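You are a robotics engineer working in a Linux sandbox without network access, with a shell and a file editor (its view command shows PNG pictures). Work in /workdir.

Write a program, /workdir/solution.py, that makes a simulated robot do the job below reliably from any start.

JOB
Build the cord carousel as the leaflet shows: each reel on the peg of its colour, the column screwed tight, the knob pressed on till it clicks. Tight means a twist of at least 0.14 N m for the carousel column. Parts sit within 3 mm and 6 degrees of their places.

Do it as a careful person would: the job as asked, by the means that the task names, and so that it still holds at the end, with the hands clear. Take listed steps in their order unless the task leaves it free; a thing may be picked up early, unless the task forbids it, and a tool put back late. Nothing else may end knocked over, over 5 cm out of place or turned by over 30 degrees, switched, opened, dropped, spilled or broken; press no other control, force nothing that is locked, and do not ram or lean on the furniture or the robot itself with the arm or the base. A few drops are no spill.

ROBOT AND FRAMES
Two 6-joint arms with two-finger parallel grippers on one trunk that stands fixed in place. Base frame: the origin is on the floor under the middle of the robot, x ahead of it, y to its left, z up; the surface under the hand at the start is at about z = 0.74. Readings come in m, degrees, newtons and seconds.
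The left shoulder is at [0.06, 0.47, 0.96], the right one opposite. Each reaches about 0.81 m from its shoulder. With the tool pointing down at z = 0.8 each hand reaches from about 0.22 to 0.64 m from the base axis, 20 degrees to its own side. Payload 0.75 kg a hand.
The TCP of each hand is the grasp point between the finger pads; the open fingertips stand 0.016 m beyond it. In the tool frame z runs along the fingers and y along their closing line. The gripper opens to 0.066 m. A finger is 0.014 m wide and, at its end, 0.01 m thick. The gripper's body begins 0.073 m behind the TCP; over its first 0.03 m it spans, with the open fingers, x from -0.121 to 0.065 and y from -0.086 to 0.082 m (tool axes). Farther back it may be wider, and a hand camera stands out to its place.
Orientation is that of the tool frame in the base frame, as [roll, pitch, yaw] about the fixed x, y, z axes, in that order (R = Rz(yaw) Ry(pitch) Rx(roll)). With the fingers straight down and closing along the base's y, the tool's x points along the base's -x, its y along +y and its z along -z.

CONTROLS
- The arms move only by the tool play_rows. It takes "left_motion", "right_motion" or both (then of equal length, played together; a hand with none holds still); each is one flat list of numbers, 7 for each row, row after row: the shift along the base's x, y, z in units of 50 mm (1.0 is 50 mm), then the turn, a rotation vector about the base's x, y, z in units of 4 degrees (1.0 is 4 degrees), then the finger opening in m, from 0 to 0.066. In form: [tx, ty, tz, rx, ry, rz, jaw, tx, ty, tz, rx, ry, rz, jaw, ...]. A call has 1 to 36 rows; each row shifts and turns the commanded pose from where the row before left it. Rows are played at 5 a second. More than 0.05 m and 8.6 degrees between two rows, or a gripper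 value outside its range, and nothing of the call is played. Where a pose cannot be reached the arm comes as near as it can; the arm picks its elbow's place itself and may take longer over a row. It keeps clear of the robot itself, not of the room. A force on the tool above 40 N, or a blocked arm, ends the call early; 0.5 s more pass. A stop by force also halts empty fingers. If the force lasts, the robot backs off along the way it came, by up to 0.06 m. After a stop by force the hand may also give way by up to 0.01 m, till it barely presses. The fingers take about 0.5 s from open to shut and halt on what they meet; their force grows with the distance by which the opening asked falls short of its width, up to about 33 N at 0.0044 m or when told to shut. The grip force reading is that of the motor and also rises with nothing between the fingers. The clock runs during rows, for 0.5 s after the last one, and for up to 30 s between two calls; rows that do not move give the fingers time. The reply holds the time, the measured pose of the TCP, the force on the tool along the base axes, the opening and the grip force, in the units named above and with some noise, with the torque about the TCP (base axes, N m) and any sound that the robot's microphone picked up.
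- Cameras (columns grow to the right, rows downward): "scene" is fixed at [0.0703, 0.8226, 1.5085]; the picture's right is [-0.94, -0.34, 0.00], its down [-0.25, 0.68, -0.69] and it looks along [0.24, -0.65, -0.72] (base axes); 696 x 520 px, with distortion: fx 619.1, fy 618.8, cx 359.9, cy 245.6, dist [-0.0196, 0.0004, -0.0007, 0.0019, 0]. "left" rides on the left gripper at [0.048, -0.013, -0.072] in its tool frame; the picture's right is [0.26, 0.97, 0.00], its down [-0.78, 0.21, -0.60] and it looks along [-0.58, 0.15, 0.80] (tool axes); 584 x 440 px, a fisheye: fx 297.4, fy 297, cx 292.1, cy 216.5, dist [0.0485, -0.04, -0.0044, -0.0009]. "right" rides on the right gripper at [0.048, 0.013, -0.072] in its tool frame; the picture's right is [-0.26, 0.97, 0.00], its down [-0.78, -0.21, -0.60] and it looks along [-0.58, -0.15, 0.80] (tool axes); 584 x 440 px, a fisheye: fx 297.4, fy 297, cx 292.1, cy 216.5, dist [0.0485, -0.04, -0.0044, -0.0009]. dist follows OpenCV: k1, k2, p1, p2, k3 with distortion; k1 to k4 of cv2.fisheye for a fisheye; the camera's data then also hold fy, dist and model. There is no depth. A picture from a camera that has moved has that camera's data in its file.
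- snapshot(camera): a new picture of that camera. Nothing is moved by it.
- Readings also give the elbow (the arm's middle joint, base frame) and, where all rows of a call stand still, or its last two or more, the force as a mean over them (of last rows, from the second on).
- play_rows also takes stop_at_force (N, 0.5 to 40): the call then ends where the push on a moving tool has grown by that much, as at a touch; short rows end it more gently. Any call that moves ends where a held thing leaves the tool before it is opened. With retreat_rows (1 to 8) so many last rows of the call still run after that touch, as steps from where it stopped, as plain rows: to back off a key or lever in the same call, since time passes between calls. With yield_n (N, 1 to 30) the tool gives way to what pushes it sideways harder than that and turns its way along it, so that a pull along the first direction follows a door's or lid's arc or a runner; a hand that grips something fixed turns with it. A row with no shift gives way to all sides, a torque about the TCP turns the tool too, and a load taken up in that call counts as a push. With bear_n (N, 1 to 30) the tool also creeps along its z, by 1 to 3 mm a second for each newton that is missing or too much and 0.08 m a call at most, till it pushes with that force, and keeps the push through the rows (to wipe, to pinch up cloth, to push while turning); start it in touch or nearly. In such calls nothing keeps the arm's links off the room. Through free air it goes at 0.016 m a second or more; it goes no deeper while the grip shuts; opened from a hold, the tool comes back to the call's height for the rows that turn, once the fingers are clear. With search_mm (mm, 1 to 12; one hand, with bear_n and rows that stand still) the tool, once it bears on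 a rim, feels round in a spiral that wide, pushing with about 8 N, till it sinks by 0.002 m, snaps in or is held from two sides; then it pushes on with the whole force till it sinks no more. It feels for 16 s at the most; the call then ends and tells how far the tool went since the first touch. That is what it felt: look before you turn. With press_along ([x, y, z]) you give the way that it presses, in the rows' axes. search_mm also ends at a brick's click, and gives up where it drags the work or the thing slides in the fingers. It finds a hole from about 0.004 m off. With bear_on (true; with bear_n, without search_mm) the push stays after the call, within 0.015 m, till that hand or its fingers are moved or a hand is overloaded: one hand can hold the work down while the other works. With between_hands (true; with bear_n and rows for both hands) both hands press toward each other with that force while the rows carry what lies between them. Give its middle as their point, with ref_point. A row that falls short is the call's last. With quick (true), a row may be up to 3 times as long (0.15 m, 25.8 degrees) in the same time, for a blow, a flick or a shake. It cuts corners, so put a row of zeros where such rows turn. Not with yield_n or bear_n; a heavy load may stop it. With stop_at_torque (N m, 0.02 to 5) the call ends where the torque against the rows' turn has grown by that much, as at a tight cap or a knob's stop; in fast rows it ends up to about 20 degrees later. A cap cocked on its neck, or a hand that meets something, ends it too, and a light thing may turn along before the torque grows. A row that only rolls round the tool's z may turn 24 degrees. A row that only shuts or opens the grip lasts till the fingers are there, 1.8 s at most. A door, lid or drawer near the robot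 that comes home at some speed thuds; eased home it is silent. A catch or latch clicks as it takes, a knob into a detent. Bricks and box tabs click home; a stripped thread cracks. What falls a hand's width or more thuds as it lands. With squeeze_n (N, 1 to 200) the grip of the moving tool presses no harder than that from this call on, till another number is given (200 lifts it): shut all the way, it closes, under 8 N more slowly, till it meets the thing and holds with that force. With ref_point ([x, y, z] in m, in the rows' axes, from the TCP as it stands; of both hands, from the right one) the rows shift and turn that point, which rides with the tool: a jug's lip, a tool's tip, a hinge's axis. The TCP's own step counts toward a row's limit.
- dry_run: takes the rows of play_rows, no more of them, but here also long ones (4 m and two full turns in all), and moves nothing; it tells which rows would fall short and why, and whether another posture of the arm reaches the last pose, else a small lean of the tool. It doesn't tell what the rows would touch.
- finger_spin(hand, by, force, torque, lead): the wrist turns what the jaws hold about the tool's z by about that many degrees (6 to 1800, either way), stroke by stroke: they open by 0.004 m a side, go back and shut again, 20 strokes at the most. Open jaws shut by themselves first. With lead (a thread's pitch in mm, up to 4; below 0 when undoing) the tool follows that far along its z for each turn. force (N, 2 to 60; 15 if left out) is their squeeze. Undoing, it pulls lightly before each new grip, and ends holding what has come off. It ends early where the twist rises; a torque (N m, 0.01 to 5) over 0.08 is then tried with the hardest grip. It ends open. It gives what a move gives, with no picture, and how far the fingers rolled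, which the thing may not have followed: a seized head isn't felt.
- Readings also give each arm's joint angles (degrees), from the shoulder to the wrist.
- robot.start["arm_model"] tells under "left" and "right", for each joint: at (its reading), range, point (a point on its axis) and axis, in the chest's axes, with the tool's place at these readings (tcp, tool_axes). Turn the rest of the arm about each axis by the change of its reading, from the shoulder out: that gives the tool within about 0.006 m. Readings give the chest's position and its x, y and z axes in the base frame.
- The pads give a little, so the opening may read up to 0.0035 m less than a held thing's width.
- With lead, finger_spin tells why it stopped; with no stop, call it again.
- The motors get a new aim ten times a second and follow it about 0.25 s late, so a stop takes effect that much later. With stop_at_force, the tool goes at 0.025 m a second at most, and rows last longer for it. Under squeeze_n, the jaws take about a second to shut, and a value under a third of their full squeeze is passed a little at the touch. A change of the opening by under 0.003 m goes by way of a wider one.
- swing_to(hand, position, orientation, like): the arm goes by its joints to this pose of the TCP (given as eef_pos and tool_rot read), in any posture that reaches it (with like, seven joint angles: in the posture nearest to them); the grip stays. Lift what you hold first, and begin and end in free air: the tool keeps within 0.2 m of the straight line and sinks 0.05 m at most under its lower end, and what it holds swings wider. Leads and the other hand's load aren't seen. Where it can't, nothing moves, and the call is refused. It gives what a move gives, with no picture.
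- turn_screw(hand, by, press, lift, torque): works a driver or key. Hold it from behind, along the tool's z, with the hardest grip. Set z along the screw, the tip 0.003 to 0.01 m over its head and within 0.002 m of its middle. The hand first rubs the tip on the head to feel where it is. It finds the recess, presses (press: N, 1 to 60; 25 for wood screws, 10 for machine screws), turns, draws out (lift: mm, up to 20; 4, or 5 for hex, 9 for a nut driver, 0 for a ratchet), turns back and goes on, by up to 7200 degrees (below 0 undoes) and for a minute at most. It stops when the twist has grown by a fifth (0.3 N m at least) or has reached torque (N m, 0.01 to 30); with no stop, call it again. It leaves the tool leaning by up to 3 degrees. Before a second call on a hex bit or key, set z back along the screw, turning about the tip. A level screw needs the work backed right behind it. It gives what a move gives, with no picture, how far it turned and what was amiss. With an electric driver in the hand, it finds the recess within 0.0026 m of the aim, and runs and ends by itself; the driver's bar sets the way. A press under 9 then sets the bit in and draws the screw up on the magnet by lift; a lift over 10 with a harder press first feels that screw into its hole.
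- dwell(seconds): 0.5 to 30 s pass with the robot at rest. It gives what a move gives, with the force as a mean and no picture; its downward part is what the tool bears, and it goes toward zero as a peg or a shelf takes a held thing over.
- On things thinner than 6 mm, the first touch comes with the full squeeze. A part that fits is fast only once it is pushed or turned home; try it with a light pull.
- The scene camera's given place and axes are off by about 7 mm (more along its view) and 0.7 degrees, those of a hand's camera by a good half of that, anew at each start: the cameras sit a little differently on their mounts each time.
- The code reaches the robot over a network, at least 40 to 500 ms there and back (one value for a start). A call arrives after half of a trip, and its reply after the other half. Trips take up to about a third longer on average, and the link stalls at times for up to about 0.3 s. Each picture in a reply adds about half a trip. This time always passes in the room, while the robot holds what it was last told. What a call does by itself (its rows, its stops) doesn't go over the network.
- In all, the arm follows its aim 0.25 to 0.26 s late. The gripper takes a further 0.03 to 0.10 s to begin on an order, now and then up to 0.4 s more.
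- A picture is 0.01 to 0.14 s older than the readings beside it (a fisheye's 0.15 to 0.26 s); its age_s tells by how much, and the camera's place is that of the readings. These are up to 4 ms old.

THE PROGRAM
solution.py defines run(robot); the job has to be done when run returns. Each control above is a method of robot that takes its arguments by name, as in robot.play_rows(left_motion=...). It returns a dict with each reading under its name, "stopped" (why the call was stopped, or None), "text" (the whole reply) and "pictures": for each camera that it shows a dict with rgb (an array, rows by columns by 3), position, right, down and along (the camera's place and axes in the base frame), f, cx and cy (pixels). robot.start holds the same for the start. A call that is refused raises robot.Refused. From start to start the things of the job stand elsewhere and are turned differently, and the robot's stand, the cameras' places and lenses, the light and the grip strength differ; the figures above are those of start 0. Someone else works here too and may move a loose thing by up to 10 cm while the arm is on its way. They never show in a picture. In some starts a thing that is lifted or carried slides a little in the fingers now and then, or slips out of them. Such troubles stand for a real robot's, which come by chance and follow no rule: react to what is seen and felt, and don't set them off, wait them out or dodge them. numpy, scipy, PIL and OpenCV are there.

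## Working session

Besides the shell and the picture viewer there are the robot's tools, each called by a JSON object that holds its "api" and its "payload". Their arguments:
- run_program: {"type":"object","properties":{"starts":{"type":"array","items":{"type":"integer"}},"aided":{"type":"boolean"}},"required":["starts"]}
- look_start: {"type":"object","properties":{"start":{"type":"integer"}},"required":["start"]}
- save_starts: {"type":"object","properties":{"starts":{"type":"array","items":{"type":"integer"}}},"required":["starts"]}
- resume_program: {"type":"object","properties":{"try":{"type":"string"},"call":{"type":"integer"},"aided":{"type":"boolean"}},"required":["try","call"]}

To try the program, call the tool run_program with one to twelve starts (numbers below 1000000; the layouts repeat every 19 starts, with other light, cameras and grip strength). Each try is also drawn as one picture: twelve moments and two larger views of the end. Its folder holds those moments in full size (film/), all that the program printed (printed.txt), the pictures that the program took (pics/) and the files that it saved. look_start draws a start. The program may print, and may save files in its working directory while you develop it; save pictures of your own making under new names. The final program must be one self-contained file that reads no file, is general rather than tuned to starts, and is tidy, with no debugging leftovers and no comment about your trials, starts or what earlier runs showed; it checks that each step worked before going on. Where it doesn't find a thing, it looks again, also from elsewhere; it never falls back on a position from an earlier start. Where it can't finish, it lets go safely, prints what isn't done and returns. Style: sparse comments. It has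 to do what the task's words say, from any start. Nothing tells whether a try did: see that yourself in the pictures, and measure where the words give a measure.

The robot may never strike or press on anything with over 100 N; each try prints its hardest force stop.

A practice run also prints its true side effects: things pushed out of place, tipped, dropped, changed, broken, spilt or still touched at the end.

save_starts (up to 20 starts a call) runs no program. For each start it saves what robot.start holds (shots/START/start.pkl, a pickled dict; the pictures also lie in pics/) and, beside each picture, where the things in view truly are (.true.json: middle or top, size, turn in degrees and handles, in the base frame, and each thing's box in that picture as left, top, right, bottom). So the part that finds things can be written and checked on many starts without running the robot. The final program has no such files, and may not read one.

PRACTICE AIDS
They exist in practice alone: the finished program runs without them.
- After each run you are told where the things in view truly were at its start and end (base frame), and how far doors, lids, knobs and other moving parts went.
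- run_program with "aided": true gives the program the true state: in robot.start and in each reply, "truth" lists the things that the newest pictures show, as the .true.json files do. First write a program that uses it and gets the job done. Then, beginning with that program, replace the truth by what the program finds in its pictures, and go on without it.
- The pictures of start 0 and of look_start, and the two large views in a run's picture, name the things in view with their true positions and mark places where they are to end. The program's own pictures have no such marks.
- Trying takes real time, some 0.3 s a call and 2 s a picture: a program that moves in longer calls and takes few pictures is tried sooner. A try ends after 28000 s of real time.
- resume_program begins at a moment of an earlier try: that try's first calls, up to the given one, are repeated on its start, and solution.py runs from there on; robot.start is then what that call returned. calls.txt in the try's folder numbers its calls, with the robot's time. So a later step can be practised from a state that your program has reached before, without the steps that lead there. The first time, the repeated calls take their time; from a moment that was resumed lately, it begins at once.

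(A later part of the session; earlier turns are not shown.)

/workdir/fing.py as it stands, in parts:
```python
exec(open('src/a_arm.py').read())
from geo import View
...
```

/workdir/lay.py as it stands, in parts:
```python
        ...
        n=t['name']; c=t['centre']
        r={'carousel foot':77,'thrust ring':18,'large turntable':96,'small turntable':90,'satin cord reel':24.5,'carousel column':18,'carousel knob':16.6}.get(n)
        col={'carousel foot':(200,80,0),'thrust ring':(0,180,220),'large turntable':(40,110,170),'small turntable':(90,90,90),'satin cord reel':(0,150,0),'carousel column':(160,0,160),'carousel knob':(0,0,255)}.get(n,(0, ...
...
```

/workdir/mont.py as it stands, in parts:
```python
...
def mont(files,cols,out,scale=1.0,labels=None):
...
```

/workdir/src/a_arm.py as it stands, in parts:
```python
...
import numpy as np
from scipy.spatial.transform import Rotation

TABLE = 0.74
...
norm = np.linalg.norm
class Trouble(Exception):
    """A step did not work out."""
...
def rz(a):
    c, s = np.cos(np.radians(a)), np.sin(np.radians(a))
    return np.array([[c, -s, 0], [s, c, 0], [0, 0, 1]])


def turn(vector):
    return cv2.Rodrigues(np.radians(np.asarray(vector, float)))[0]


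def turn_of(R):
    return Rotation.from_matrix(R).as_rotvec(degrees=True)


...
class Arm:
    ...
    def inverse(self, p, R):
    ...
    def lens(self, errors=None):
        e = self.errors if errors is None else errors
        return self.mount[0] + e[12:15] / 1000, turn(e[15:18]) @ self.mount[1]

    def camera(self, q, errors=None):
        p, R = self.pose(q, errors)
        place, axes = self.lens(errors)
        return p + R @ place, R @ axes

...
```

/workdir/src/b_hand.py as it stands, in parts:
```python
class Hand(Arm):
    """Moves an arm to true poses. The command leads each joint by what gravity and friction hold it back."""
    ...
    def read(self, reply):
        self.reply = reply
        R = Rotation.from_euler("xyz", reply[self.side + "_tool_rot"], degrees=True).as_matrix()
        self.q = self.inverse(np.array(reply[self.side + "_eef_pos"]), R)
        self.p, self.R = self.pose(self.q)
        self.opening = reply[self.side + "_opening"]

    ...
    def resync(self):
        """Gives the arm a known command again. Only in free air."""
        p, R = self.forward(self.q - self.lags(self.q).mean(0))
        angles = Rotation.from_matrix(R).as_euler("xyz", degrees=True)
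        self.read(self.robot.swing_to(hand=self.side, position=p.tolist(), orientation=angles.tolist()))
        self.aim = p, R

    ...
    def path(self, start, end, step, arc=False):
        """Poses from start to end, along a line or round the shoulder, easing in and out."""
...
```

View /workdir/v/a.png

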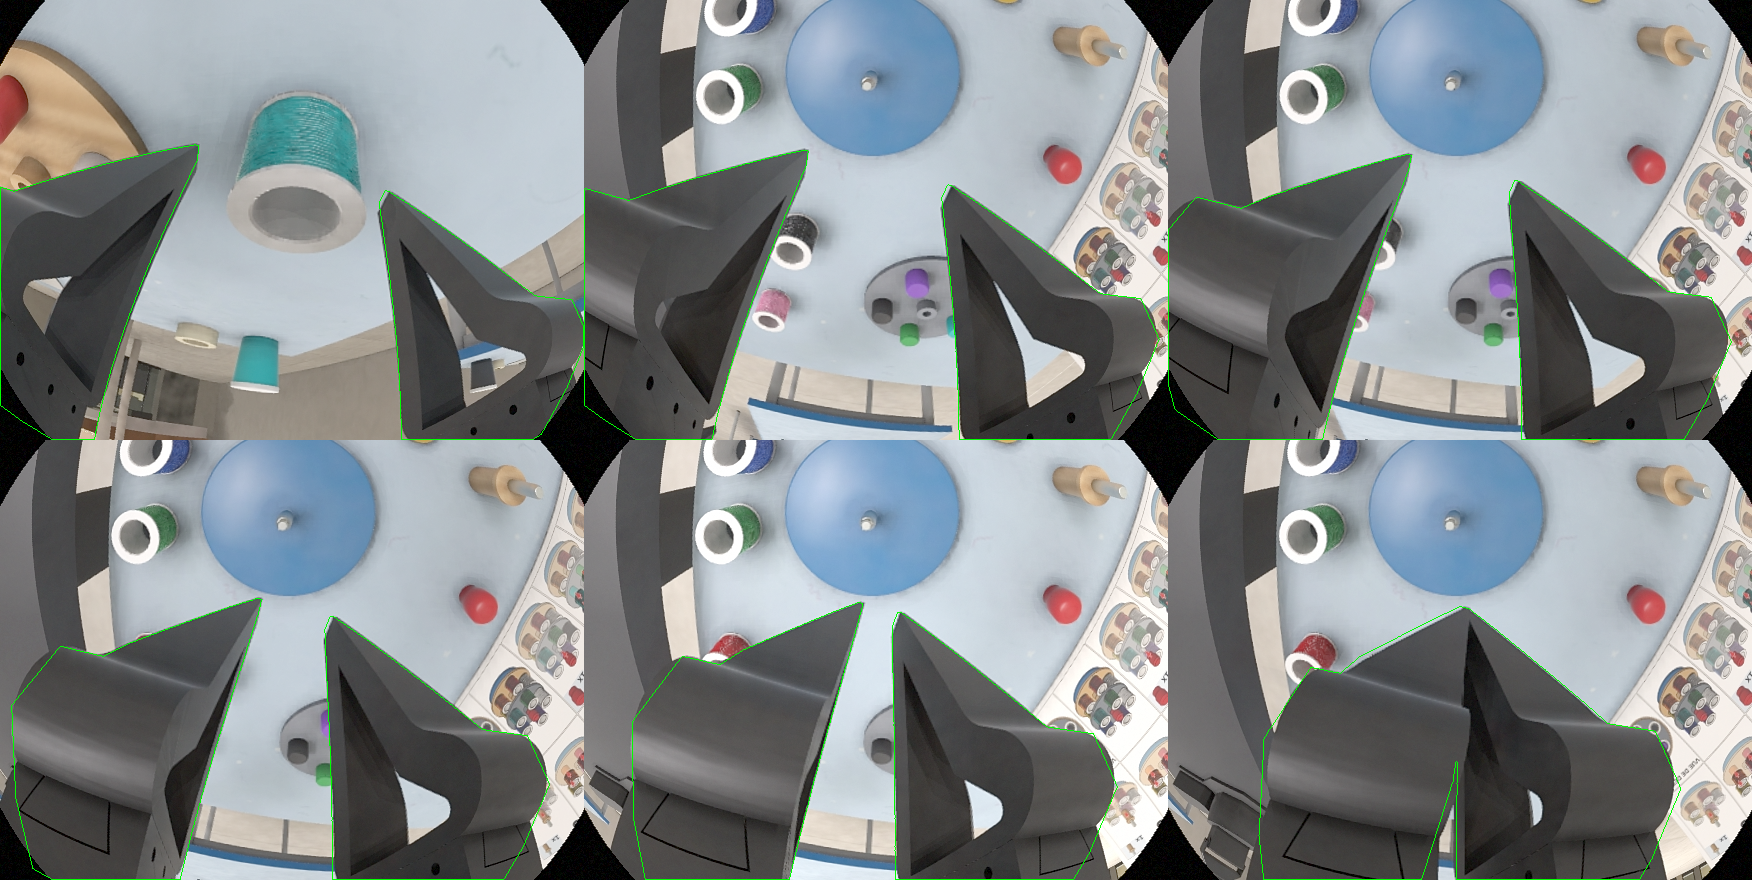

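```bash
cd /workdir; export OMP_NUM_THREADS=1; python - <<'E'
s=open('src/a_arm.py').read()
s=s.replace("from scipy.spatial.transform import Rotation","from scipy.optimize import least_squares, linear_sum_assignment\nfrom scipy.spatial.transform import Rotation")
open('src/a_arm.py','w').write(s)
E
cat > src/c_see.py <<'E'


# ---------------------------------------------------------------- parts

# Turned profiles as (radius, height) in mm. A third number of 1 marks a corner that shows only
# as an outline, 2 one that does not show.
PROFILES = {
    "foot": [(77.4, 1), (77.4, 12.7), (20, 21.5, 2), (6, 22, 2), (6, 54), (3.9, 56, 2), (3.9, 68.4), (3, 69.3, 1),
             (0, 69.3, 2)],
    "ring": [(18, 0), (18, 10), (6.6, 10)],
    "large": [(96, 0), (96, 8), (14, 8), (14, 24), (6.2, 24)],
    "small": [(90, 0), (90, 8), (14, 8), (14, 24), (6.2, 24)],
    "peg": [(15, 8), (15, 29.6, 1), (13.3, 33.9, 1), (0, 33.9, 2)],
    "reel": [(24, 1), (23.9, 44.5, 2), (24.5, 44.6), (24.5, 46, 1), (16.2, 46)],
    "column": [(14, 0), (14, 43.5, 2), (18, 50, 1), (18, 56), (6, 56), (6, 92, 1), (4.6, 93.5), (0, 93.5, 2)],
    "knob": [(12.6, 0), (12.6, 9.5, 2), (16.6, 17.7, 1), (16.6, 35, 1), (13, 41, 1), (0, 42, 2)],
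}
SHAPE = {kind: np.array([c[:2] for c in profile]) / 1000 for kind, profile in PROFILES.items()}
CORNER = {kind: np.array([(*c, 0)[2] for c in profile]) for kind, profile in PROFILES.items()}
PEG_CIRCLE = 0.063
TIERS = {"large": ("red", "orange", "yellow", "pink", "white"), "small": ("green", "teal", "blue", "purple", "black")}
# Finger sections along the tool's z: z, x from, x to, y from and y to beyond half the opening.
FINGER = np.array([(16, -2, 4, 0, 2), (0, -7, 8, 1, 8), (-20, -15, 12, 3, 17), (-32, -20, 15, 4.5, 22),
                   (-40, -23, 18, 5, 23), (-48, -26, 25, 6, 24), (-58, -30, 25, 7, 25),
                   (-73, -36, 12, 8.5, 27)]) / 1000


class Part:
    """A part: p is the middle of its underside, R's z its axis and, on a turntable, R's x the first peg."""

    def __init__(self, kind, p, R=None, colour=None):
        self.kind, self.colour = kind, colour
        self.p = np.array(p, float)
        self.R = np.eye(3) if R is None else R
        self.radius, self.height = SHAPE[kind].max(0)
        self.pegs = []
        self.fitted = False

    def __str__(self):
        return {"reel": f"{self.colour} reel", "large": "large turntable", "small": "small turntable"}.get(
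            self.kind, self.kind)

    def peg(self, k):
        return self.p + self.R @ rz(72 * k) @ [PEG_CIRCLE, 0, 0]

    def pieces(self):
        return [(self.kind, self.p)] + [("peg", self.peg(k)) for k in range(5 * (self.kind in TIERS))]

    def lean(self):
        return np.degrees(np.arccos(np.clip(self.R[2, 2], -1, 1)))


def contour(kind, eye, step):
    """Points and tangents of the corners and outlines of a turned piece that face the eye."""
    shape, far, toward = SHAPE[kind], np.hypot(eye[0], eye[1]) + 1e-9, np.arctan2(eye[1], eye[0])
    side = np.diff(shape, axis=0)
    normal = np.c_[side[:, 1], -side[:, 0]] / norm(side, axis=1)[:, None]
    rows = []
    for k, (r, z) in enumerate(shape):
        if CORNER[kind][k] == 2:
            continue
        a = np.linspace(0, 2 * np.pi, int(np.clip(2 * np.pi * r / step, 10, 140)), endpoint=False)
        faces = sum(n[0] * (far * np.cos(a - toward) - r) + n[1] * (eye[2] - z) > 0 for n in normal[max(k - 1, 0):k + 1])
        a = a[faces == 1] if CORNER[kind][k] else a[faces > 0]
        rows.append(np.c_[r * np.cos(a), r * np.sin(a), 0 * a + z, -np.sin(a), np.cos(a), 0 * a])
    for (r, z), (dr, dz), n in zip(shape, side, normal):
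        grazing = (r - n[1] / n[0] * (eye[2] - z)) / far if n[0] > 0.2 else 1
        count = round(dz / step)
        if abs(grazing) < 1 and count:
            t = (np.arange(count)[:, None] + 0.5) / count
            for a in toward + np.arccos(grazing) * np.array([-1, 1]):
                along = np.array([dr * np.cos(a), dr * np.sin(a), dz])
                rows.append(np.c_[[r * np.cos(a), r * np.sin(a), z] + t * along, 0 * t + along / norm(along)])
    rows = np.vstack(rows)
    return rows[:, :3], rows[:, 3:]


def shaded(points, eye, kind):
    """Which points a turned piece hides from the eye, all in the piece's own frame."""
    hidden, ray, skin = np.zeros(len(points), bool), eye - points, 4e-4
    rise = np.where(abs(ray[:, 2]) < 1e-9, 1e-9, ray[:, 2])
    for (r0, z0), (r1, z1) in zip(SHAPE[kind], SHAPE[kind][1:]):
        if z1 - z0 < 2.2 * skin:
            continue
        ends = (np.array([[z0 + skin], [z1 - skin]]) - points[:, 2]) / rise
        first, last = np.maximum(ends.min(0), 0), np.minimum(ends.max(0), 1)
        slope = (r1 - r0) / (z1 - z0)
        r, dr = r0 - skin + slope * (points[:, 2] - z0), slope * rise
        a = (ray[:, :2] ** 2).sum(1) - dr**2
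        b = (points[:, :2] * ray[:, :2]).sum(1) - r * dr
        c = (points[:, :2] ** 2).sum(1) - r**2
        t = np.array([first, last, np.clip(-b / np.where(abs(a) < 1e-12, 1e-12, a), first, np.maximum(first, last))])
        hidden |= (last > first) & ((a * t * t + 2 * b * t + c).min(0) < 0)
    return hidden


# ---------------------------------------------------------------- pictures

def edge_field(image, blur, floor):
    """Twice the angle of each edge as a complex number, of length near 1 on any clear edge."""
    image = cv2.GaussianBlur(image, (0, 0), blur)
    g = (cv2.Sobel(image, -1, 1, 0) + 1j * cv2.Sobel(image, -1, 0, 1)) / 8
    return (g * g).sum(2) / ((abs(g) ** 2).sum(2) + floor)


class View:
    """A picture of a hand's fisheye camera."""

    def __init__(self, hand, picture):
        self.hand, self.opening = hand, hand.opening
        self.image = picture["rgb"].astype(np.float32)
        self.f, self.c = np.array([picture["f"], picture["fy"]]), np.array([picture["cx"], picture["cy"]])
        self.k = np.array(picture["dist"])
        R = camera_axes(picture) @ hand.mount[1].T
        self.q = hand.inverse(picture["position"] - R @ hand.mount[0], R)
        self.fix = np.zeros(6)
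        self.fields = {}
        self.place()
        self.mask()

    def place(self):
        p, R = self.hand.camera(self.q)
        self.p, self.R = p + self.fix[:3] / 1000, turn(self.fix[3:]) @ R

    def mask(self, margin=5):
        """Marks the pixels clear of the fingers and of the lens's rim."""
        p, R = self.hand.lens()
        clear = np.zeros(self.image.shape[:2], np.uint8)
        cv2.circle(clear, self.c.astype(int).tolist(), 303, 1, -1)
        for side in (-1, 1):
            rims = [self.pixels((np.array([(x, side * (self.opening / 2 + y), z) for x in np.linspace(x0, x1, 4)
                                           for y in (y0, y1)]) - p) @ R) for z, x0, x1, y0, y1 in FINGER]
            for a, b in zip(rims, rims[1:]):
                cv2.fillConvexPoly(clear, cv2.convexHull(np.vstack([a, b]).astype(np.int32)), 0)
        disc = cv2.getStructuringElement(cv2.MORPH_ELLIPSE, (2 * margin + 1,) * 2)
        self.clear = cv2.erode(clear, disc, borderType=cv2.BORDER_CONSTANT, borderValue=0) > 0
        self.fields = {}

    def pixels(self, X):
        off = np.hypot(X[..., 0], X[..., 1]) + 1e-12
        t = np.arctan2(off, X[..., 2])
        t2, k = np.minimum(t, 1.2) ** 2, self.k
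        return X[..., :2] * (t * (1 + t2 * (k[0] + t2 * (k[1] + t2 * (k[2] + t2 * k[3])))) / off)[..., None] * self.f + self.c

    def project(self, points):
        return self.pixels((points - self.p) @ self.R)

    def at(self, layer, uv):
        return layer[np.clip(uv[..., 1] + 0.5, 0, len(layer) - 1).astype(int),
                     np.clip(uv[..., 0] + 0.5, 0, layer.shape[1] - 1).astype(int)]

    def field(self, blur):
        if blur not in self.fields:
            self.fields[blur] = (edge_field(self.image, blur, 40 / blur) * self.clear).astype(np.complex64)
        return self.fields[blur]

    def sees(self, points, parts):
        """Which points are in the clear of the picture and not behind a part."""
        seen = self.at(self.clear, self.project(points))
        rays = (points - self.p) / norm(points - self.p, axis=1)[:, None]
        for part in parts:
            for kind, p in part.pieces():
                r, h = SHAPE[kind].max(0)
                middle = p + part.R[:, 2] * h / 2 - self.p
                near = seen & (middle @ middle - (rays @ middle) ** 2 < r * r + h * h / 4)
                if near.any():
                    seen[near] = ~shaded((points[near] - p) @ part.R, (self.p - p) @ part.R, kind)
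        return seen

    def outline(self, parts, scene, spacing=4):
        """The parts' edges that should show: points, pixels, normals and the index of the part."""
        rows = [np.zeros((0, 7))]
        for index, part in enumerate(parts):
            for kind, p in part.pieces():
                if norm(p - self.p) < 0.6:
                    points, along = contour(kind, (self.p - p) @ part.R, spacing * norm(p - self.p) / self.f[0])
                    rows.append(np.c_[p + points @ part.R.T, along @ part.R.T, np.full(len(points), index)])
        rows = np.vstack(rows)
        rows = rows[self.sees(rows[:, :3], scene)]
        uv = self.project(rows[:, :3])
        along = self.project(rows[:, :3] + 1e-4 * rows[:, 3:6]) - uv
        return rows[:, :3], uv, along[:, ::-1] * [1, -1] / norm(along, axis=1)[:, None], rows[:, 6].astype(int)

    def edges(self, uv, normals, reach):
        """How far along each normal the likeliest edge lies, and its contrast."""
        steps = np.arange(-reach - 1.5, reach + 1.6, 0.5)
        line = uv[:, None] + steps[:, None] * normals[:, None]
        across = (normals[:, ::-1] * [-1, 1])[:, None]
        profile = sum(cv2.remap(self.image, (line + k * across).astype(np.float32), None, cv2.INTER_CUBIC,
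                                borderMode=cv2.BORDER_REPLICATE) for k in (-1.2, 0, 1.2))
        slope = norm(profile[:, 4:] + profile[:, 3:-1] - profile[:, 1:-3] - profile[:, :-4], axis=2) / 9
        a, b, c, steps = slope[:, :-2], slope[:, 1:-1], slope[:, 2:], steps[3:-3]
        merit = ((b >= a) & (b >= c)) * np.sqrt(b) * np.exp(-0.5 * (steps / reach) ** 2)
        best = np.arange(len(uv)), merit.argmax(1)
        a, b, c = a[best], b[best], c[best]
        return steps[best[1]] + 0.5 * np.clip(0.5 * (a - c) / np.minimum(a - 2 * b + c, -1e-6), -0.5, 0.5), b * (merit[best] > 0)


def camera_axes(picture):
    u, _, vt = np.linalg.svd(np.array([picture["right"], picture["down"], picture["along"]]).T)
    return u @ vt


def match(views, part, scene):
    """How well the pictures show a part's edges (about 0 for clutter, 1 at best), and on how many points."""
    scores = [np.zeros(0)]
    for view in views:
        _, uv, n, _ = view.outline([part], scene)
        scores.append((view.at(view.field(1.0), uv) * (n[:, 0] - 1j * n[:, 1]) ** 2).real)
    scores = np.concatenate(scores)
    return scores.sum() / (len(scores) + 10), len(scores)


def seek(views, part, scene, spread):
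    """Moves a part to where its edges match best. Spread: mm along and degrees about three axes (6 x n)."""
    lines = [(view, *view.outline([part], scene, 7)) for view in views]
    rng, best = np.random.default_rng(0), np.zeros((1, spread.shape[1]))
    for scale, blur, count in ((1, 2.0, 1200), (0.3, 2.0, 400), (0.15, 1.0, 300), (0.07, 1.0, 200)):
        tries = np.vstack([best, np.resize(best, (count, best.shape[1])) + scale * rng.normal(size=(count, best.shape[1]))])
        x = tries @ spread.T
        turns = Rotation.from_rotvec(x[:, 3:], degrees=True).as_matrix()
        merit = -0.3 * (tries**2).sum(1)
        for view, points, _, n, _ in lines:
            uv = view.project((points - part.p) @ turns.transpose(0, 2, 1) + part.p + x[:, None, :3] / 1000)
            merit = merit + (view.at(view.field(blur), uv) @ (n[:, 0] - 1j * n[:, 1]) ** 2).real
        best = tries[np.argsort(-merit)[:16]]
    x = spread @ best[0]
    part.p, part.R = part.p + x[:3] / 1000, turn(x[3:]) @ part.R


ARM_SPREAD = np.array([1.5, 1.5, 2, 4, 3, 3] + [5] * 3 + [0.4] * 3 + [3] * 3 + [0.4] * 3)
VIEW_SPREAD = np.array([0.25] * 3 + [0.06] * 3)


def adjust(views, parts, scene, spreads, hands=(), reaches=(3, 2, 1.5)):
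    """Least squares on edges: moves the parts within their spreads and, if hands are given, calibrates them."""
    starts = np.cumsum([0] + [s.shape[1] for s in spreads] + [18] * len(hands) + [6] * len(views) * bool(hands))
    blocks = [slice(a, b) for a, b in zip(starts, starts[1:])]
    x = np.zeros(starts[-1])
    for hand, block in zip(hands, blocks[len(parts):]):
        x[block] = hand.errors / ARM_SPREAD
    for reach in reaches:
        H, b = np.eye(len(x)), -x
        for v, view in enumerate(views):
            points, uv, n, index = view.outline(parts, scene)
            if not len(points):
                continue
            offset, contrast = view.edges(uv, n, reach)
            shift = np.stack([((view.project(points + 1e-5 * e) - uv) * n).sum(1) * 100 for e in np.eye(3)], 1)

            def slopes(centre, rows=slice(None)):
                return np.c_[shift[rows], np.radians(np.cross(points[rows] - centre, shift[rows]) * 1000)]

            J = np.zeros((len(uv), len(x)))
            for i in np.unique(index):
                J[index == i, blocks[i]] = slopes(parts[i].p, index == i) @ spreads[i]
            if hands:
                hand = view.hand
                p, R = hand.camera(view.q)
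                moved = [hand.camera(view.q, hand.errors + 1e-3 * e) for e in np.diag(ARM_SPREAD)]
                chain = np.array([[*(a - p) * 1000, *turn_of(A @ R.T)] for a, A in moved]).T * 1000
                J[:, blocks[len(parts) + hands.index(hand)]] = -slopes(view.p) @ chain
                J[:, blocks[len(parts) + len(hands) + v]] = -slopes(view.p) * VIEW_SPREAD
            weight = np.clip((contrast - 4) / 20, 0, 1) / (1 + (4 * offset / reach) ** 2)
            H, b = H + J.T @ (J * weight[:, None]), b + J.T @ (weight * offset)
        step = np.linalg.solve(H, b)
        x = x + step
        for part, spread, block in zip(parts, spreads, blocks):
            d = spread @ step[block]
            part.p, part.R = part.p + d[:3] / 1000, turn(d[3:]) @ part.R
        for hand, block in zip(hands, blocks[len(parts):]):
            hand.errors = x[block] * ARM_SPREAD
        for view, block in zip(views, blocks[len(parts) + len(hands):]):
            view.fix = x[block] * VIEW_SPREAD
            view.place()


def sliding(part, mm, degrees=0):
    """The spread of a part that stands level."""
    return np.diag([mm, mm, 0, 0, 0, degrees])[:, [0, 1, 5][:2 + (part.kind in TIERS and degrees > 0)]]


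# ---------------------------------------------------------------- search

CELL = 0.0015
GRID = np.stack(np.meshgrid(0.12 + CELL * np.arange(464), -0.52 + CELL * np.arange(832), indexing="ij"), -1)
# The height of a part's plainest circles, and their radii.
CIRCLES = {"foot": (0.0127, 0.0774), "large": (0.008, 0.096), "small": (0.008, 0.09), "reel": (0.046, 0.0245, 0.0162),
           "ring": (0.01, 0.018, 0.0066), "column": (0.055, 0.018), "knob": (0.033, 0.0168)}


def circle_votes(view, kind, floor=TABLE):
    """For each cell of the table: how well a part's circles show there, and what share of them is in view."""
    height, *radii = CIRCLES[kind]
    coarse = cv2.resize(GRID, None, fx=1 / 8, fy=1 / 8, interpolation=cv2.INTER_AREA)
    points = np.dstack([coarse, np.full(coarse.shape[:2], floor + height)])
    uv = cv2.resize(view.project(points).astype(np.float32), None, fx=8, fy=8)
    steep = cv2.resize((view.p[2] - points[..., 2]) / norm(points - view.p, axis=2), None, fx=8, fy=8) > 0.5
    seen = (cv2.remap(view.clear.astype(np.float32), uv, None, cv2.INTER_NEAREST) * steep).astype(np.float32)
    field = edge_field(cv2.remap(view.image, uv, None, cv2.INTER_LINEAR), 1.0, 40) * seen
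    n = int(radii[0] / CELL) + 3
    z = np.arange(-n, n + 1) + 1j * np.arange(-n, n + 1)[:, None]
    ring = sum(np.exp(-((abs(z) - r / CELL) / 0.8) ** 2) for r in radii)
    ring, angle = ring / ring.sum(), 2 * np.angle(z)
    votes = cv2.filter2D(field.real, -1, ring * np.cos(angle)) + cv2.filter2D(field.imag, -1, ring * np.sin(angle))
    return np.array([votes, cv2.filter2D(seen, -1, ring)])


def peaks(score, count, least, apart):
    found, score = [], score.copy()
    while len(found) < count and score.max() > least:
        i, j = np.unravel_index(score.argmax(), score.shape)
        found.append(GRID[i, j])
        cv2.circle(score, (int(j), int(i)), int(apart / CELL), 0, -1)
    return found


def rough_calibration(views, hands):
    """Finds joint zeros under which the pictures agree on where the reels stand."""
    top, rays, owner = TABLE + CIRCLES["reel"][0], [], []
    for v, view in enumerate(views):
        votes, share = circle_votes(view, "reel")
        for xy in peaks(votes / np.maximum(share, 0.8), 8, 0.42, 0.05):
            rays.append(([*xy, top] - view.p) @ view.R)
            owner.append(v)
    if len(rays) < 12:
        raise Trouble("the reels are not to be seen")
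    rays, owner = np.array(rays), np.array(owner)

    def spots(x):
        cameras = [v.hand.camera(v.q, np.r_[x.reshape(2, 9)[hands.index(v.hand)] * ARM_SPREAD[:9], np.zeros(9)])
                   for v in views]
        p, R = (np.array(c)[owner] for c in zip(*cameras))
        d = np.einsum("nij,nj->ni", R, rays)
        return p[:, :2] + d[:, :2] * ((top - p[:, 2]) / d[:, 2])[:, None]

    x = np.zeros(18)
    for scale in (0.03, 0.02, 0.012, 0.007, 0.004, 0.003):
        s = spots(x)
        gaps = norm(s[:, None] - s, axis=2)
        i, j = np.nonzero((gaps < min(0.06, 5 * scale)) & (owner[:, None] < owner))
        weight = 1 / np.hypot(gaps[i, j], scale)[:, None]

        def misfit(x):
            s = spots(x)
            return np.r_[((s[i] - s[j]) * weight).ravel(), 0.5 * x]

        x = least_squares(misfit, x, max_nfev=4).x
    for hand, e in zip(hands, x.reshape(2, 9)):
        hand.errors = np.r_[e * ARM_SPREAD[:9], np.zeros(9)]
    for view in views:
        view.place()
    return spots(x), owner
E
cat > off.py <<'E'
import pickle,glob,sys,time,os
for f in sorted(glob.glob('src/*.py')): exec(compile(open(f).read(),f,'exec'))
from mont import mont,plot
np.set_printoptions(precision=2,suppress=True,linewidth=200)
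NAME={'carousel foot':'foot','thrust ring':'ring','large turntable':'large','small turntable':'small','satin cord reel':'reel','carousel column':'column','carousel knob':'knob'}
def log(run):
    L=pickle.load(open(f'runs/{run}/log.pkl','rb'))
    for e in L:
        if isinstance(e[2],dict):
            for p in (e[2].get('pictures') or {}).values(): p['rgb']=cv2.imdecode(p['rgb'],1)
    return L
def load(run,n=22):
    L=log(run)
    class R: start=L[0][2]
    H={s:Hand(R,s) for s in ('left','right')}; V=[]; T={}
    for name,k,r in L:
        if not isinstance(r,dict): continue
        for t in r.get('truth',[]): T[(t['name'],tuple(t['centre']))]=t
        if name=='snapshot':
            V.append(View(H[k['camera']],r['pictures'][k['camera']]))
            if len(V)==n: break
        elif 'left_opening' in r:
            for h in H.values(): h.read(r)
    return list(H.values()),V,[Part(NAME[t['name']],t['centre'][:2]+[t['foot_top_z'][0]],rz(t['yaw']-90)) for t in T.values()]
def draw(v,parts,scene=None,sc=1):
    im=cv2.resize(v.image[:,:,::-1].astype(np.uint8),None,fx=sc,fy=sc,interpolation=cv2.INTER_CUBIC)
    for u in v.outline(parts,scene or parts)[1]: cv2.circle(im,tuple(np.round(((u+.5)*sc-.5)*16).astype(int)),8*sc,(0,255,0),-1,cv2.LINE_AA,4)
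    cv2.drawContours(im,cv2.findContours(cv2.resize(v.clear.astype(np.uint8),None,fx=sc,fy=sc),1,1)[0],-1,(255,0,255))
    return im
RUNS=sorted(os.path.basename(f) for f in glob.glob('runs/00[67]*'))
E
cat > t1.py <<'E'
from off import *
ims=[]
for run in RUNS:
    H,V,T=load(run); t=time.time(); s,o=rough_calibration(V,H)
    P=np.array([p.p[:2] for p in T if p.kind=='reel']); d=norm(s[:,None]-P,axis=2).min(1)*1000
    print(run,len(s),(d<15).sum(),np.median(d).round(1),H[0].errors[:9].round(1),H[1].errors[:9].round(1),round(time.time()-t,1))
    im=np.full((280,480,3),255,np.uint8); f=lambda x:(int(260-x[1]*400),int(280-(x[0]-.1)*400))
    for p in T: cv2.circle(im,f(p.p),int(p.radius*400),(180,180,180))
    for x,k in zip(s,o): cv2.circle(im,f(x),1,(0,0,255) if k<11 else (255,0,0),-1)
    ims.append(im)
mont(ims,3,'v/a.png')
E
python t1.py
```

```text
006_start0 131 62 46.5 [-0.   0.3 -0.4 -0.5  2.6 -1.2  0.7 -1.4 -1.3] [ 1.  -0.4 -0.2 -1.1  0.   0.2 -0.7  1.4 -9.7] 4.1Traceback (most recent call last):
  File "/workdir/t1.py", line 4, in <module>
    H,V,T=load(run); t=time.time(); s,o=rough_calibration(V,H)
          ~~~~^^^^^
  File "/workdir/off.py", line 24, in load
    return list(H.values()),V,[Part(NAME[t['name']],t['centre'][:2]+[t['foot_top_z'][0]],rz(t['yaw']-90)) for t in T.values()]
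                                    ~~~~^^^^^^^^^^^
KeyError: 'carousel leaflet'
```

View /workdir/v/a.png

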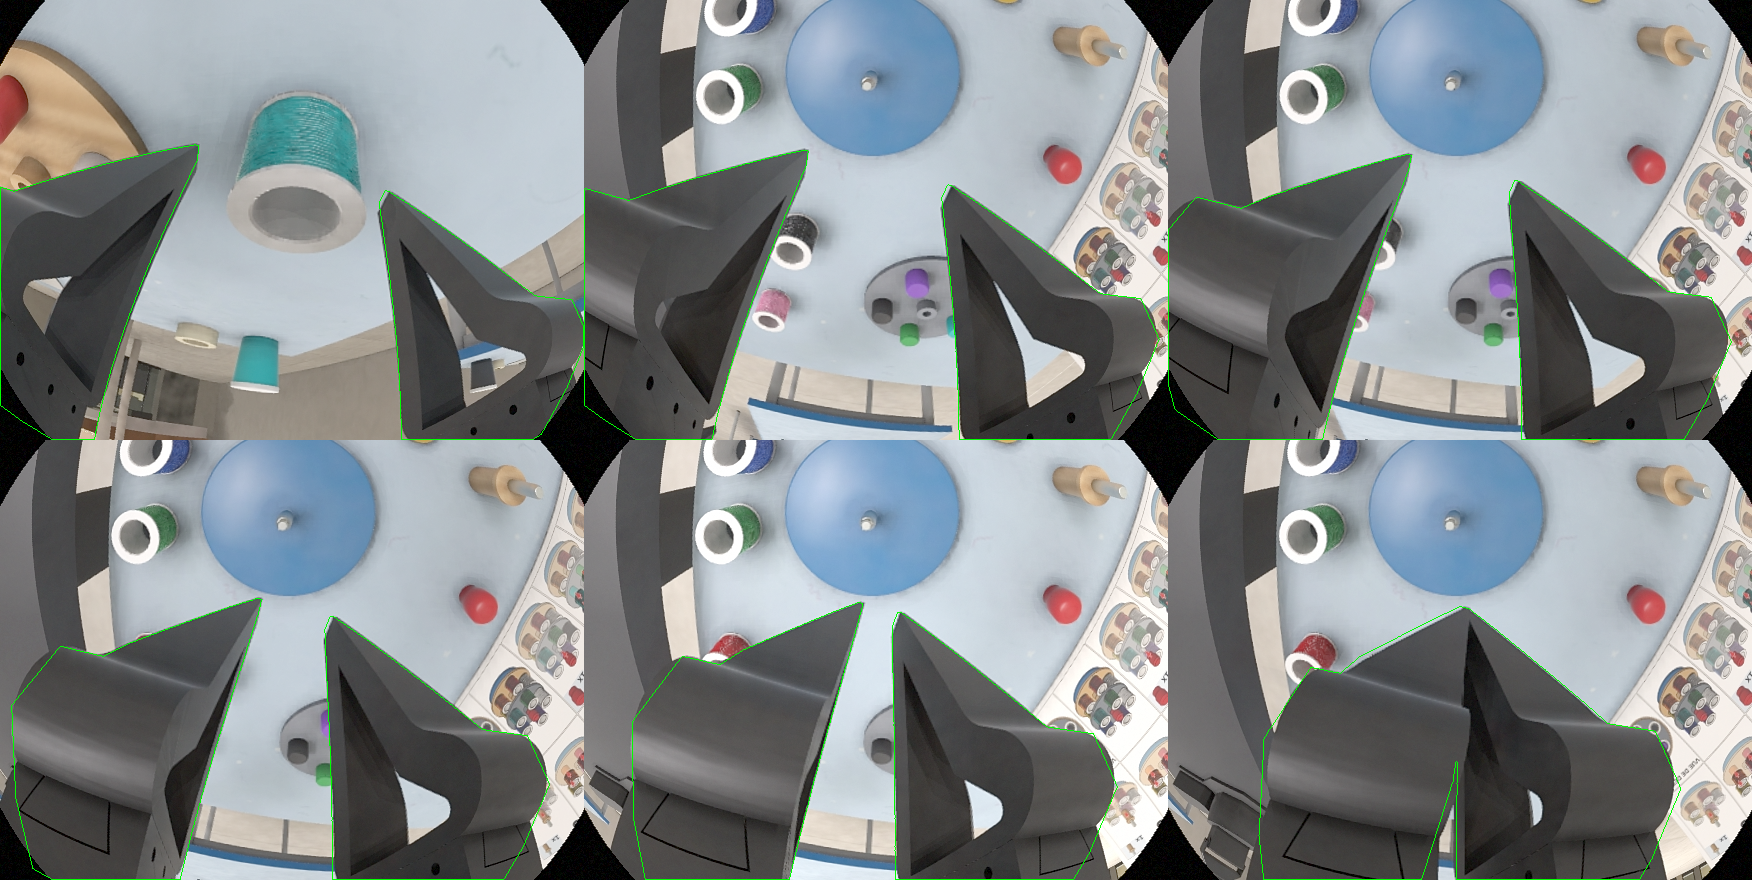

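```bash
cd /workdir; export OMP_NUM_THREADS=1; sed -i 's/ for t in T.values()\]/ for t in T.values() if t["name"] in NAME]/' off.py; python - <<'E'
import pickle,glob
for f in sorted(glob.glob('runs/00[67]*/log.pkl')):
    T={}
    for e in pickle.load(open(f,'rb')):
        if isinstance(e[2],dict):
            for t in e[2].get('truth',[]): T[t['name']]=t
    for n,t in T.items():
        if n not in ('carousel foot','thrust ring','large turntable','small turntable','satin cord reel','carousel column','carousel knob'): print(f[5:16],{k:v for k,v in t.items() if k not in('box','handles')})
E
python t1.py
```

```text
006_start17 {'name': 'carousel leaflet', 'centre': [0.866, 0.024, 0.873], 'size': [0.42, 0.193, 0.265], 'yaw': -88.0, 'tilt': 0, 'foot_top_z': [0.74, 1.005]}
007_start5/ {'name': 'carousel leaflet', 'centre': [0.813, 0.152, 0.873], 'size': [0.42, 0.193, 0.265], 'yaw': -91.0, 'tilt': 0, 'foot_top_z': [0.74, 1.005]}
007_start9/ {'name': 'carousel leaflet', 'centre': [0.866, 0.043, 0.873], 'size': [0.42, 0.193, 0.265], 'yaw': -92.0, 'tilt': 0, 'foot_top_z': [0.74, 1.005]}
006_start0 131 62 46.5 [-0.   0.3 -0.4 -0.5  2.6 -1.2  0.7 -1.4 -1.3] [ 1.  -0.4 -0.2 -1.1  0.   0.2 -0.7  1.4 -9.7] 4.0
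006_start17 115 70 10.0 [-0.4 -1.3  1.4  2.4  0.7  0.   0.2  2.3 -6.5] [-0.1  0.4 -0.7  3.5  0.4  1.5 -0.2 -2.3 -1.8] 3.8
006_start3 132 57 45.1 [ 1.2 -0.1  0.4 -1.4  0.4  3.9  0.6 -1.5  6.5] [  2.2  -2.    0.5  -4.7   0.1   1.8  -0.6   1.5 -16.5] 4.4
007_start1 117 44 39.9 [ 0.4 -1.  -0.4  0.3  1.  -0.9  0.5 -2.9 -7.2] [  1.1  -2.2   0.6  -0.7   0.9   0.6  -0.5   2.9 -11.4] 3.7
007_start11 144 66 50.8 [ 1.3  1.4 -1.5 -3.6  0.1  0.3 -1.3  1.   8.2] [-0.7 -0.2 -0.7  1.1  2.8  2.7  1.3 -1.  -3.3] 3.7
007_start12 137 52 112.2 [ 0.  -0.7 -0.8  2.1 -0.6  1.4 -0.   3.8 -2. ] [-0.  -0.7  0.5  0.5  1.5  2.1  0.  -3.8  6.6] 3.9
007_start14 122 69 5.8 [ 0.9 -0.5  0.3 -2.2 -0.3 -1.2 -0.7  2.2 -2.7] [-0.2 -1.1  0.3  1.1  0.8 -0.2  0.7 -2.2 -4.5] 4.0
007_start2 130 73 11.7 [-0.5  0.5  0.1  2.9 -1.  -0.5  0.   8.4  9.6] [-0.4  0.2  1.3 -0.1  0.9 -0.1 -0.  -8.4 16.2] 3.7
007_start5 123 64 7.7 [ 0.9  1.7 -0.5 -2.5  0.5 -0.7 -0.3 -3.3  3.2] [ 0.5  1.4 -0.9 -0.2  0.7  0.3  0.3  3.3  3.4] 4.1
007_start8 130 54 43.7 [ 1.3 -1.9  1.1 -2.7  1.7  0.9 -1.2  3.8 -3. ] [-0.4 -0.9  1.1  5.1 -0.9  1.2  1.2 -3.8 -1.7] 4.1
007_start9 97 63 6.6 [ 0.4 -1.   0.3  1.4 -1.5  0.7 -0.   3.3 -5. ] [ 0.3 -0.9  0.4 -2.   0.3 -1.3  0.  -3.3 -0.9] 3.9
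```

View /workdir/v/a.png

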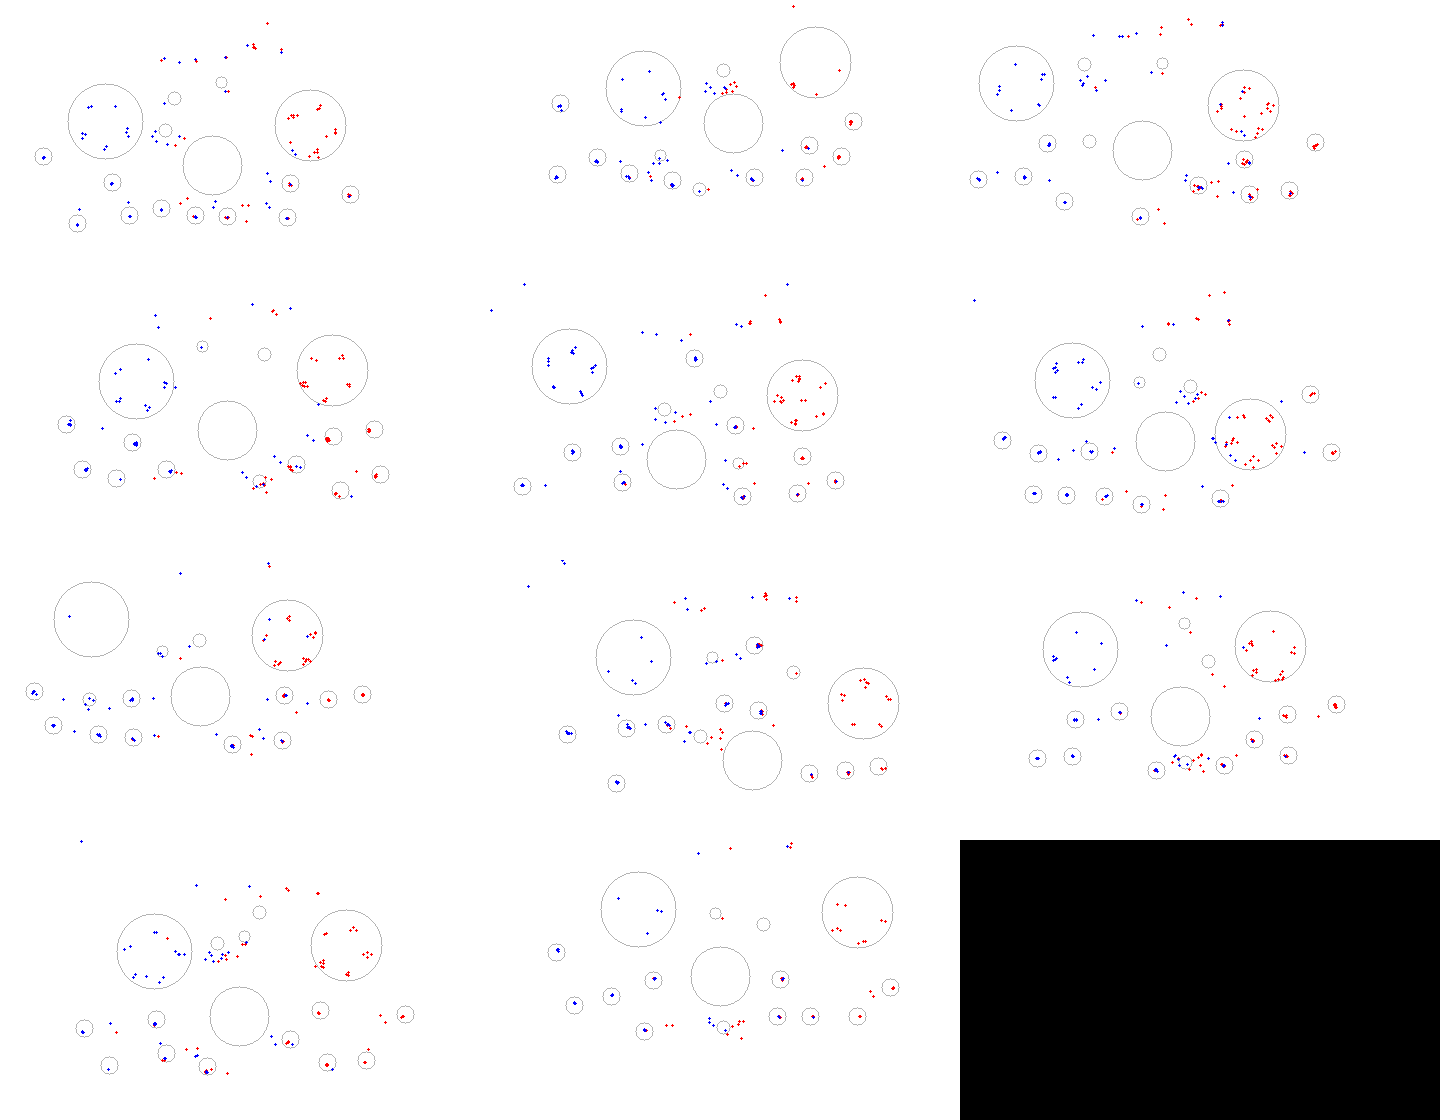

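```bash
cd /workdir; export OMP_NUM_THREADS=1; python - <<'E'
s=open('src/c_see.py').read()
s=s.replace('''def rough_calibration(views, hands):''','''def flanged(view, centre):
    """Whether a white ring with a darker hole, like a reel's top, shows round this point."""
    a = np.radians(np.arange(0, 360, 20))
    ring, hole = (view.at(view.image, view.project(centre + r * np.c_[np.cos(a), np.sin(a), 0 * a])).min(1)
                  for r in (0.0203, 0.009))
    return np.percentile(ring, 25) > max(1.12 * np.median(hole), 0.97 * np.percentile(view.image[view.clear].min(1), 70))


def rough_calibration(views, hands):''')
s=s.replace('''            rays.append(([*xy, top] - view.p) @ view.R)
            owner.append(v)
''','''            if flanged(view, np.array([*xy, top])):
                rays.append(([*xy, top] - view.p) @ view.R)
                owner.append(v)
''').replace("8, 0.42, 0.05)","10, 0.35, 0.05)")
open('src/c_see.py','w').write(s)
E
python t1.py
```

```text
006_start0 59 59 3.1 [-0.1  0.4 -0.4 -0.5  2.5 -1.2  0.7 -1.6 -0.5] [ 1.   0.2  0.1 -1.1 -0.7  0.3 -0.7  1.6 -3.1] 7.0
006_start17 68 67 7.9 [-0.7 -1.4  1.2  2.4  1.   0.2  0.3  1.9 -9. ] [-0.2  0.3 -0.6  3.6  0.4  1.6 -0.3 -1.9 -2.1] 6.2
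006_start3 54 53 3.6 [ 0.6  0.   0.8 -1.5 -0.3  3.7  0.8 -2.5  8.8] [ 1.8 -0.1  2.  -5.2 -2.8  2.  -0.8  2.5  3.7] 6.7
007_start1 53 49 10.2 [-0.3 -0.1 -0.4  1.1  1.5 -0.9  0.4 -1.4 -7.5] [ 0.3  0.6  0.6 -0.7  0.4  0.6 -0.4  1.4  3.1] 6.9
007_start11 62 62 3.9 [ 1.3  1.3 -1.4 -3.5  0.2  0.3 -1.2  1.4  7.2] [-0.6 -0.1 -0.5  1.1  2.4  2.7  1.2 -1.4 -1.4] 6.9
007_start12 50 49 3.3 [-0.9 -1.5  0.1  2.1 -1.2  1.4  0.3  3.  -2.1] [-0.5  0.1 -0.6  0.4  1.9  2.3 -0.3 -3.   4.5] 6.9
007_start14 67 67 3.3 [ 0.8 -0.3 -0.  -2.1 -0.  -1.2 -0.6  1.7 -3.7] [-0.1 -0.7  0.6  1.1  0.2 -0.   0.6 -1.7  0.7] 6.7
007_start2 70 68 7.2 [-0.4  0.6 -0.1  2.8 -0.7 -0.3  0.   7.3  8.8] [-0.4  0.2  1.4 -0.1  0.8  0.  -0.  -7.3 16.5] 6.8
007_start5 60 60 3.4 [ 0.7  1.5 -0.4 -2.5  0.6 -0.7 -0.3 -3.3  1.9] [ 0.3  1.3 -0.3 -0.2 -0.   0.3  0.3  3.3  6.7] 6.7
007_start8 54 54 7.8 [ 0.   0.2  0.4 -2.6  1.8  0.9 -0.6  2.3  3. ] [-0.9 -1.3  1.6  5.  -1.3  1.2  0.6 -2.3 -2.3] 7.0
007_start9 57 57 5.1 [ 0.2 -1.1  0.2  1.4 -1.4  0.8  0.   2.9 -5.2] [ 0.2 -0.8  0.1 -2.   0.4 -1.4 -0.  -2.9 -1.5] 6.8
```

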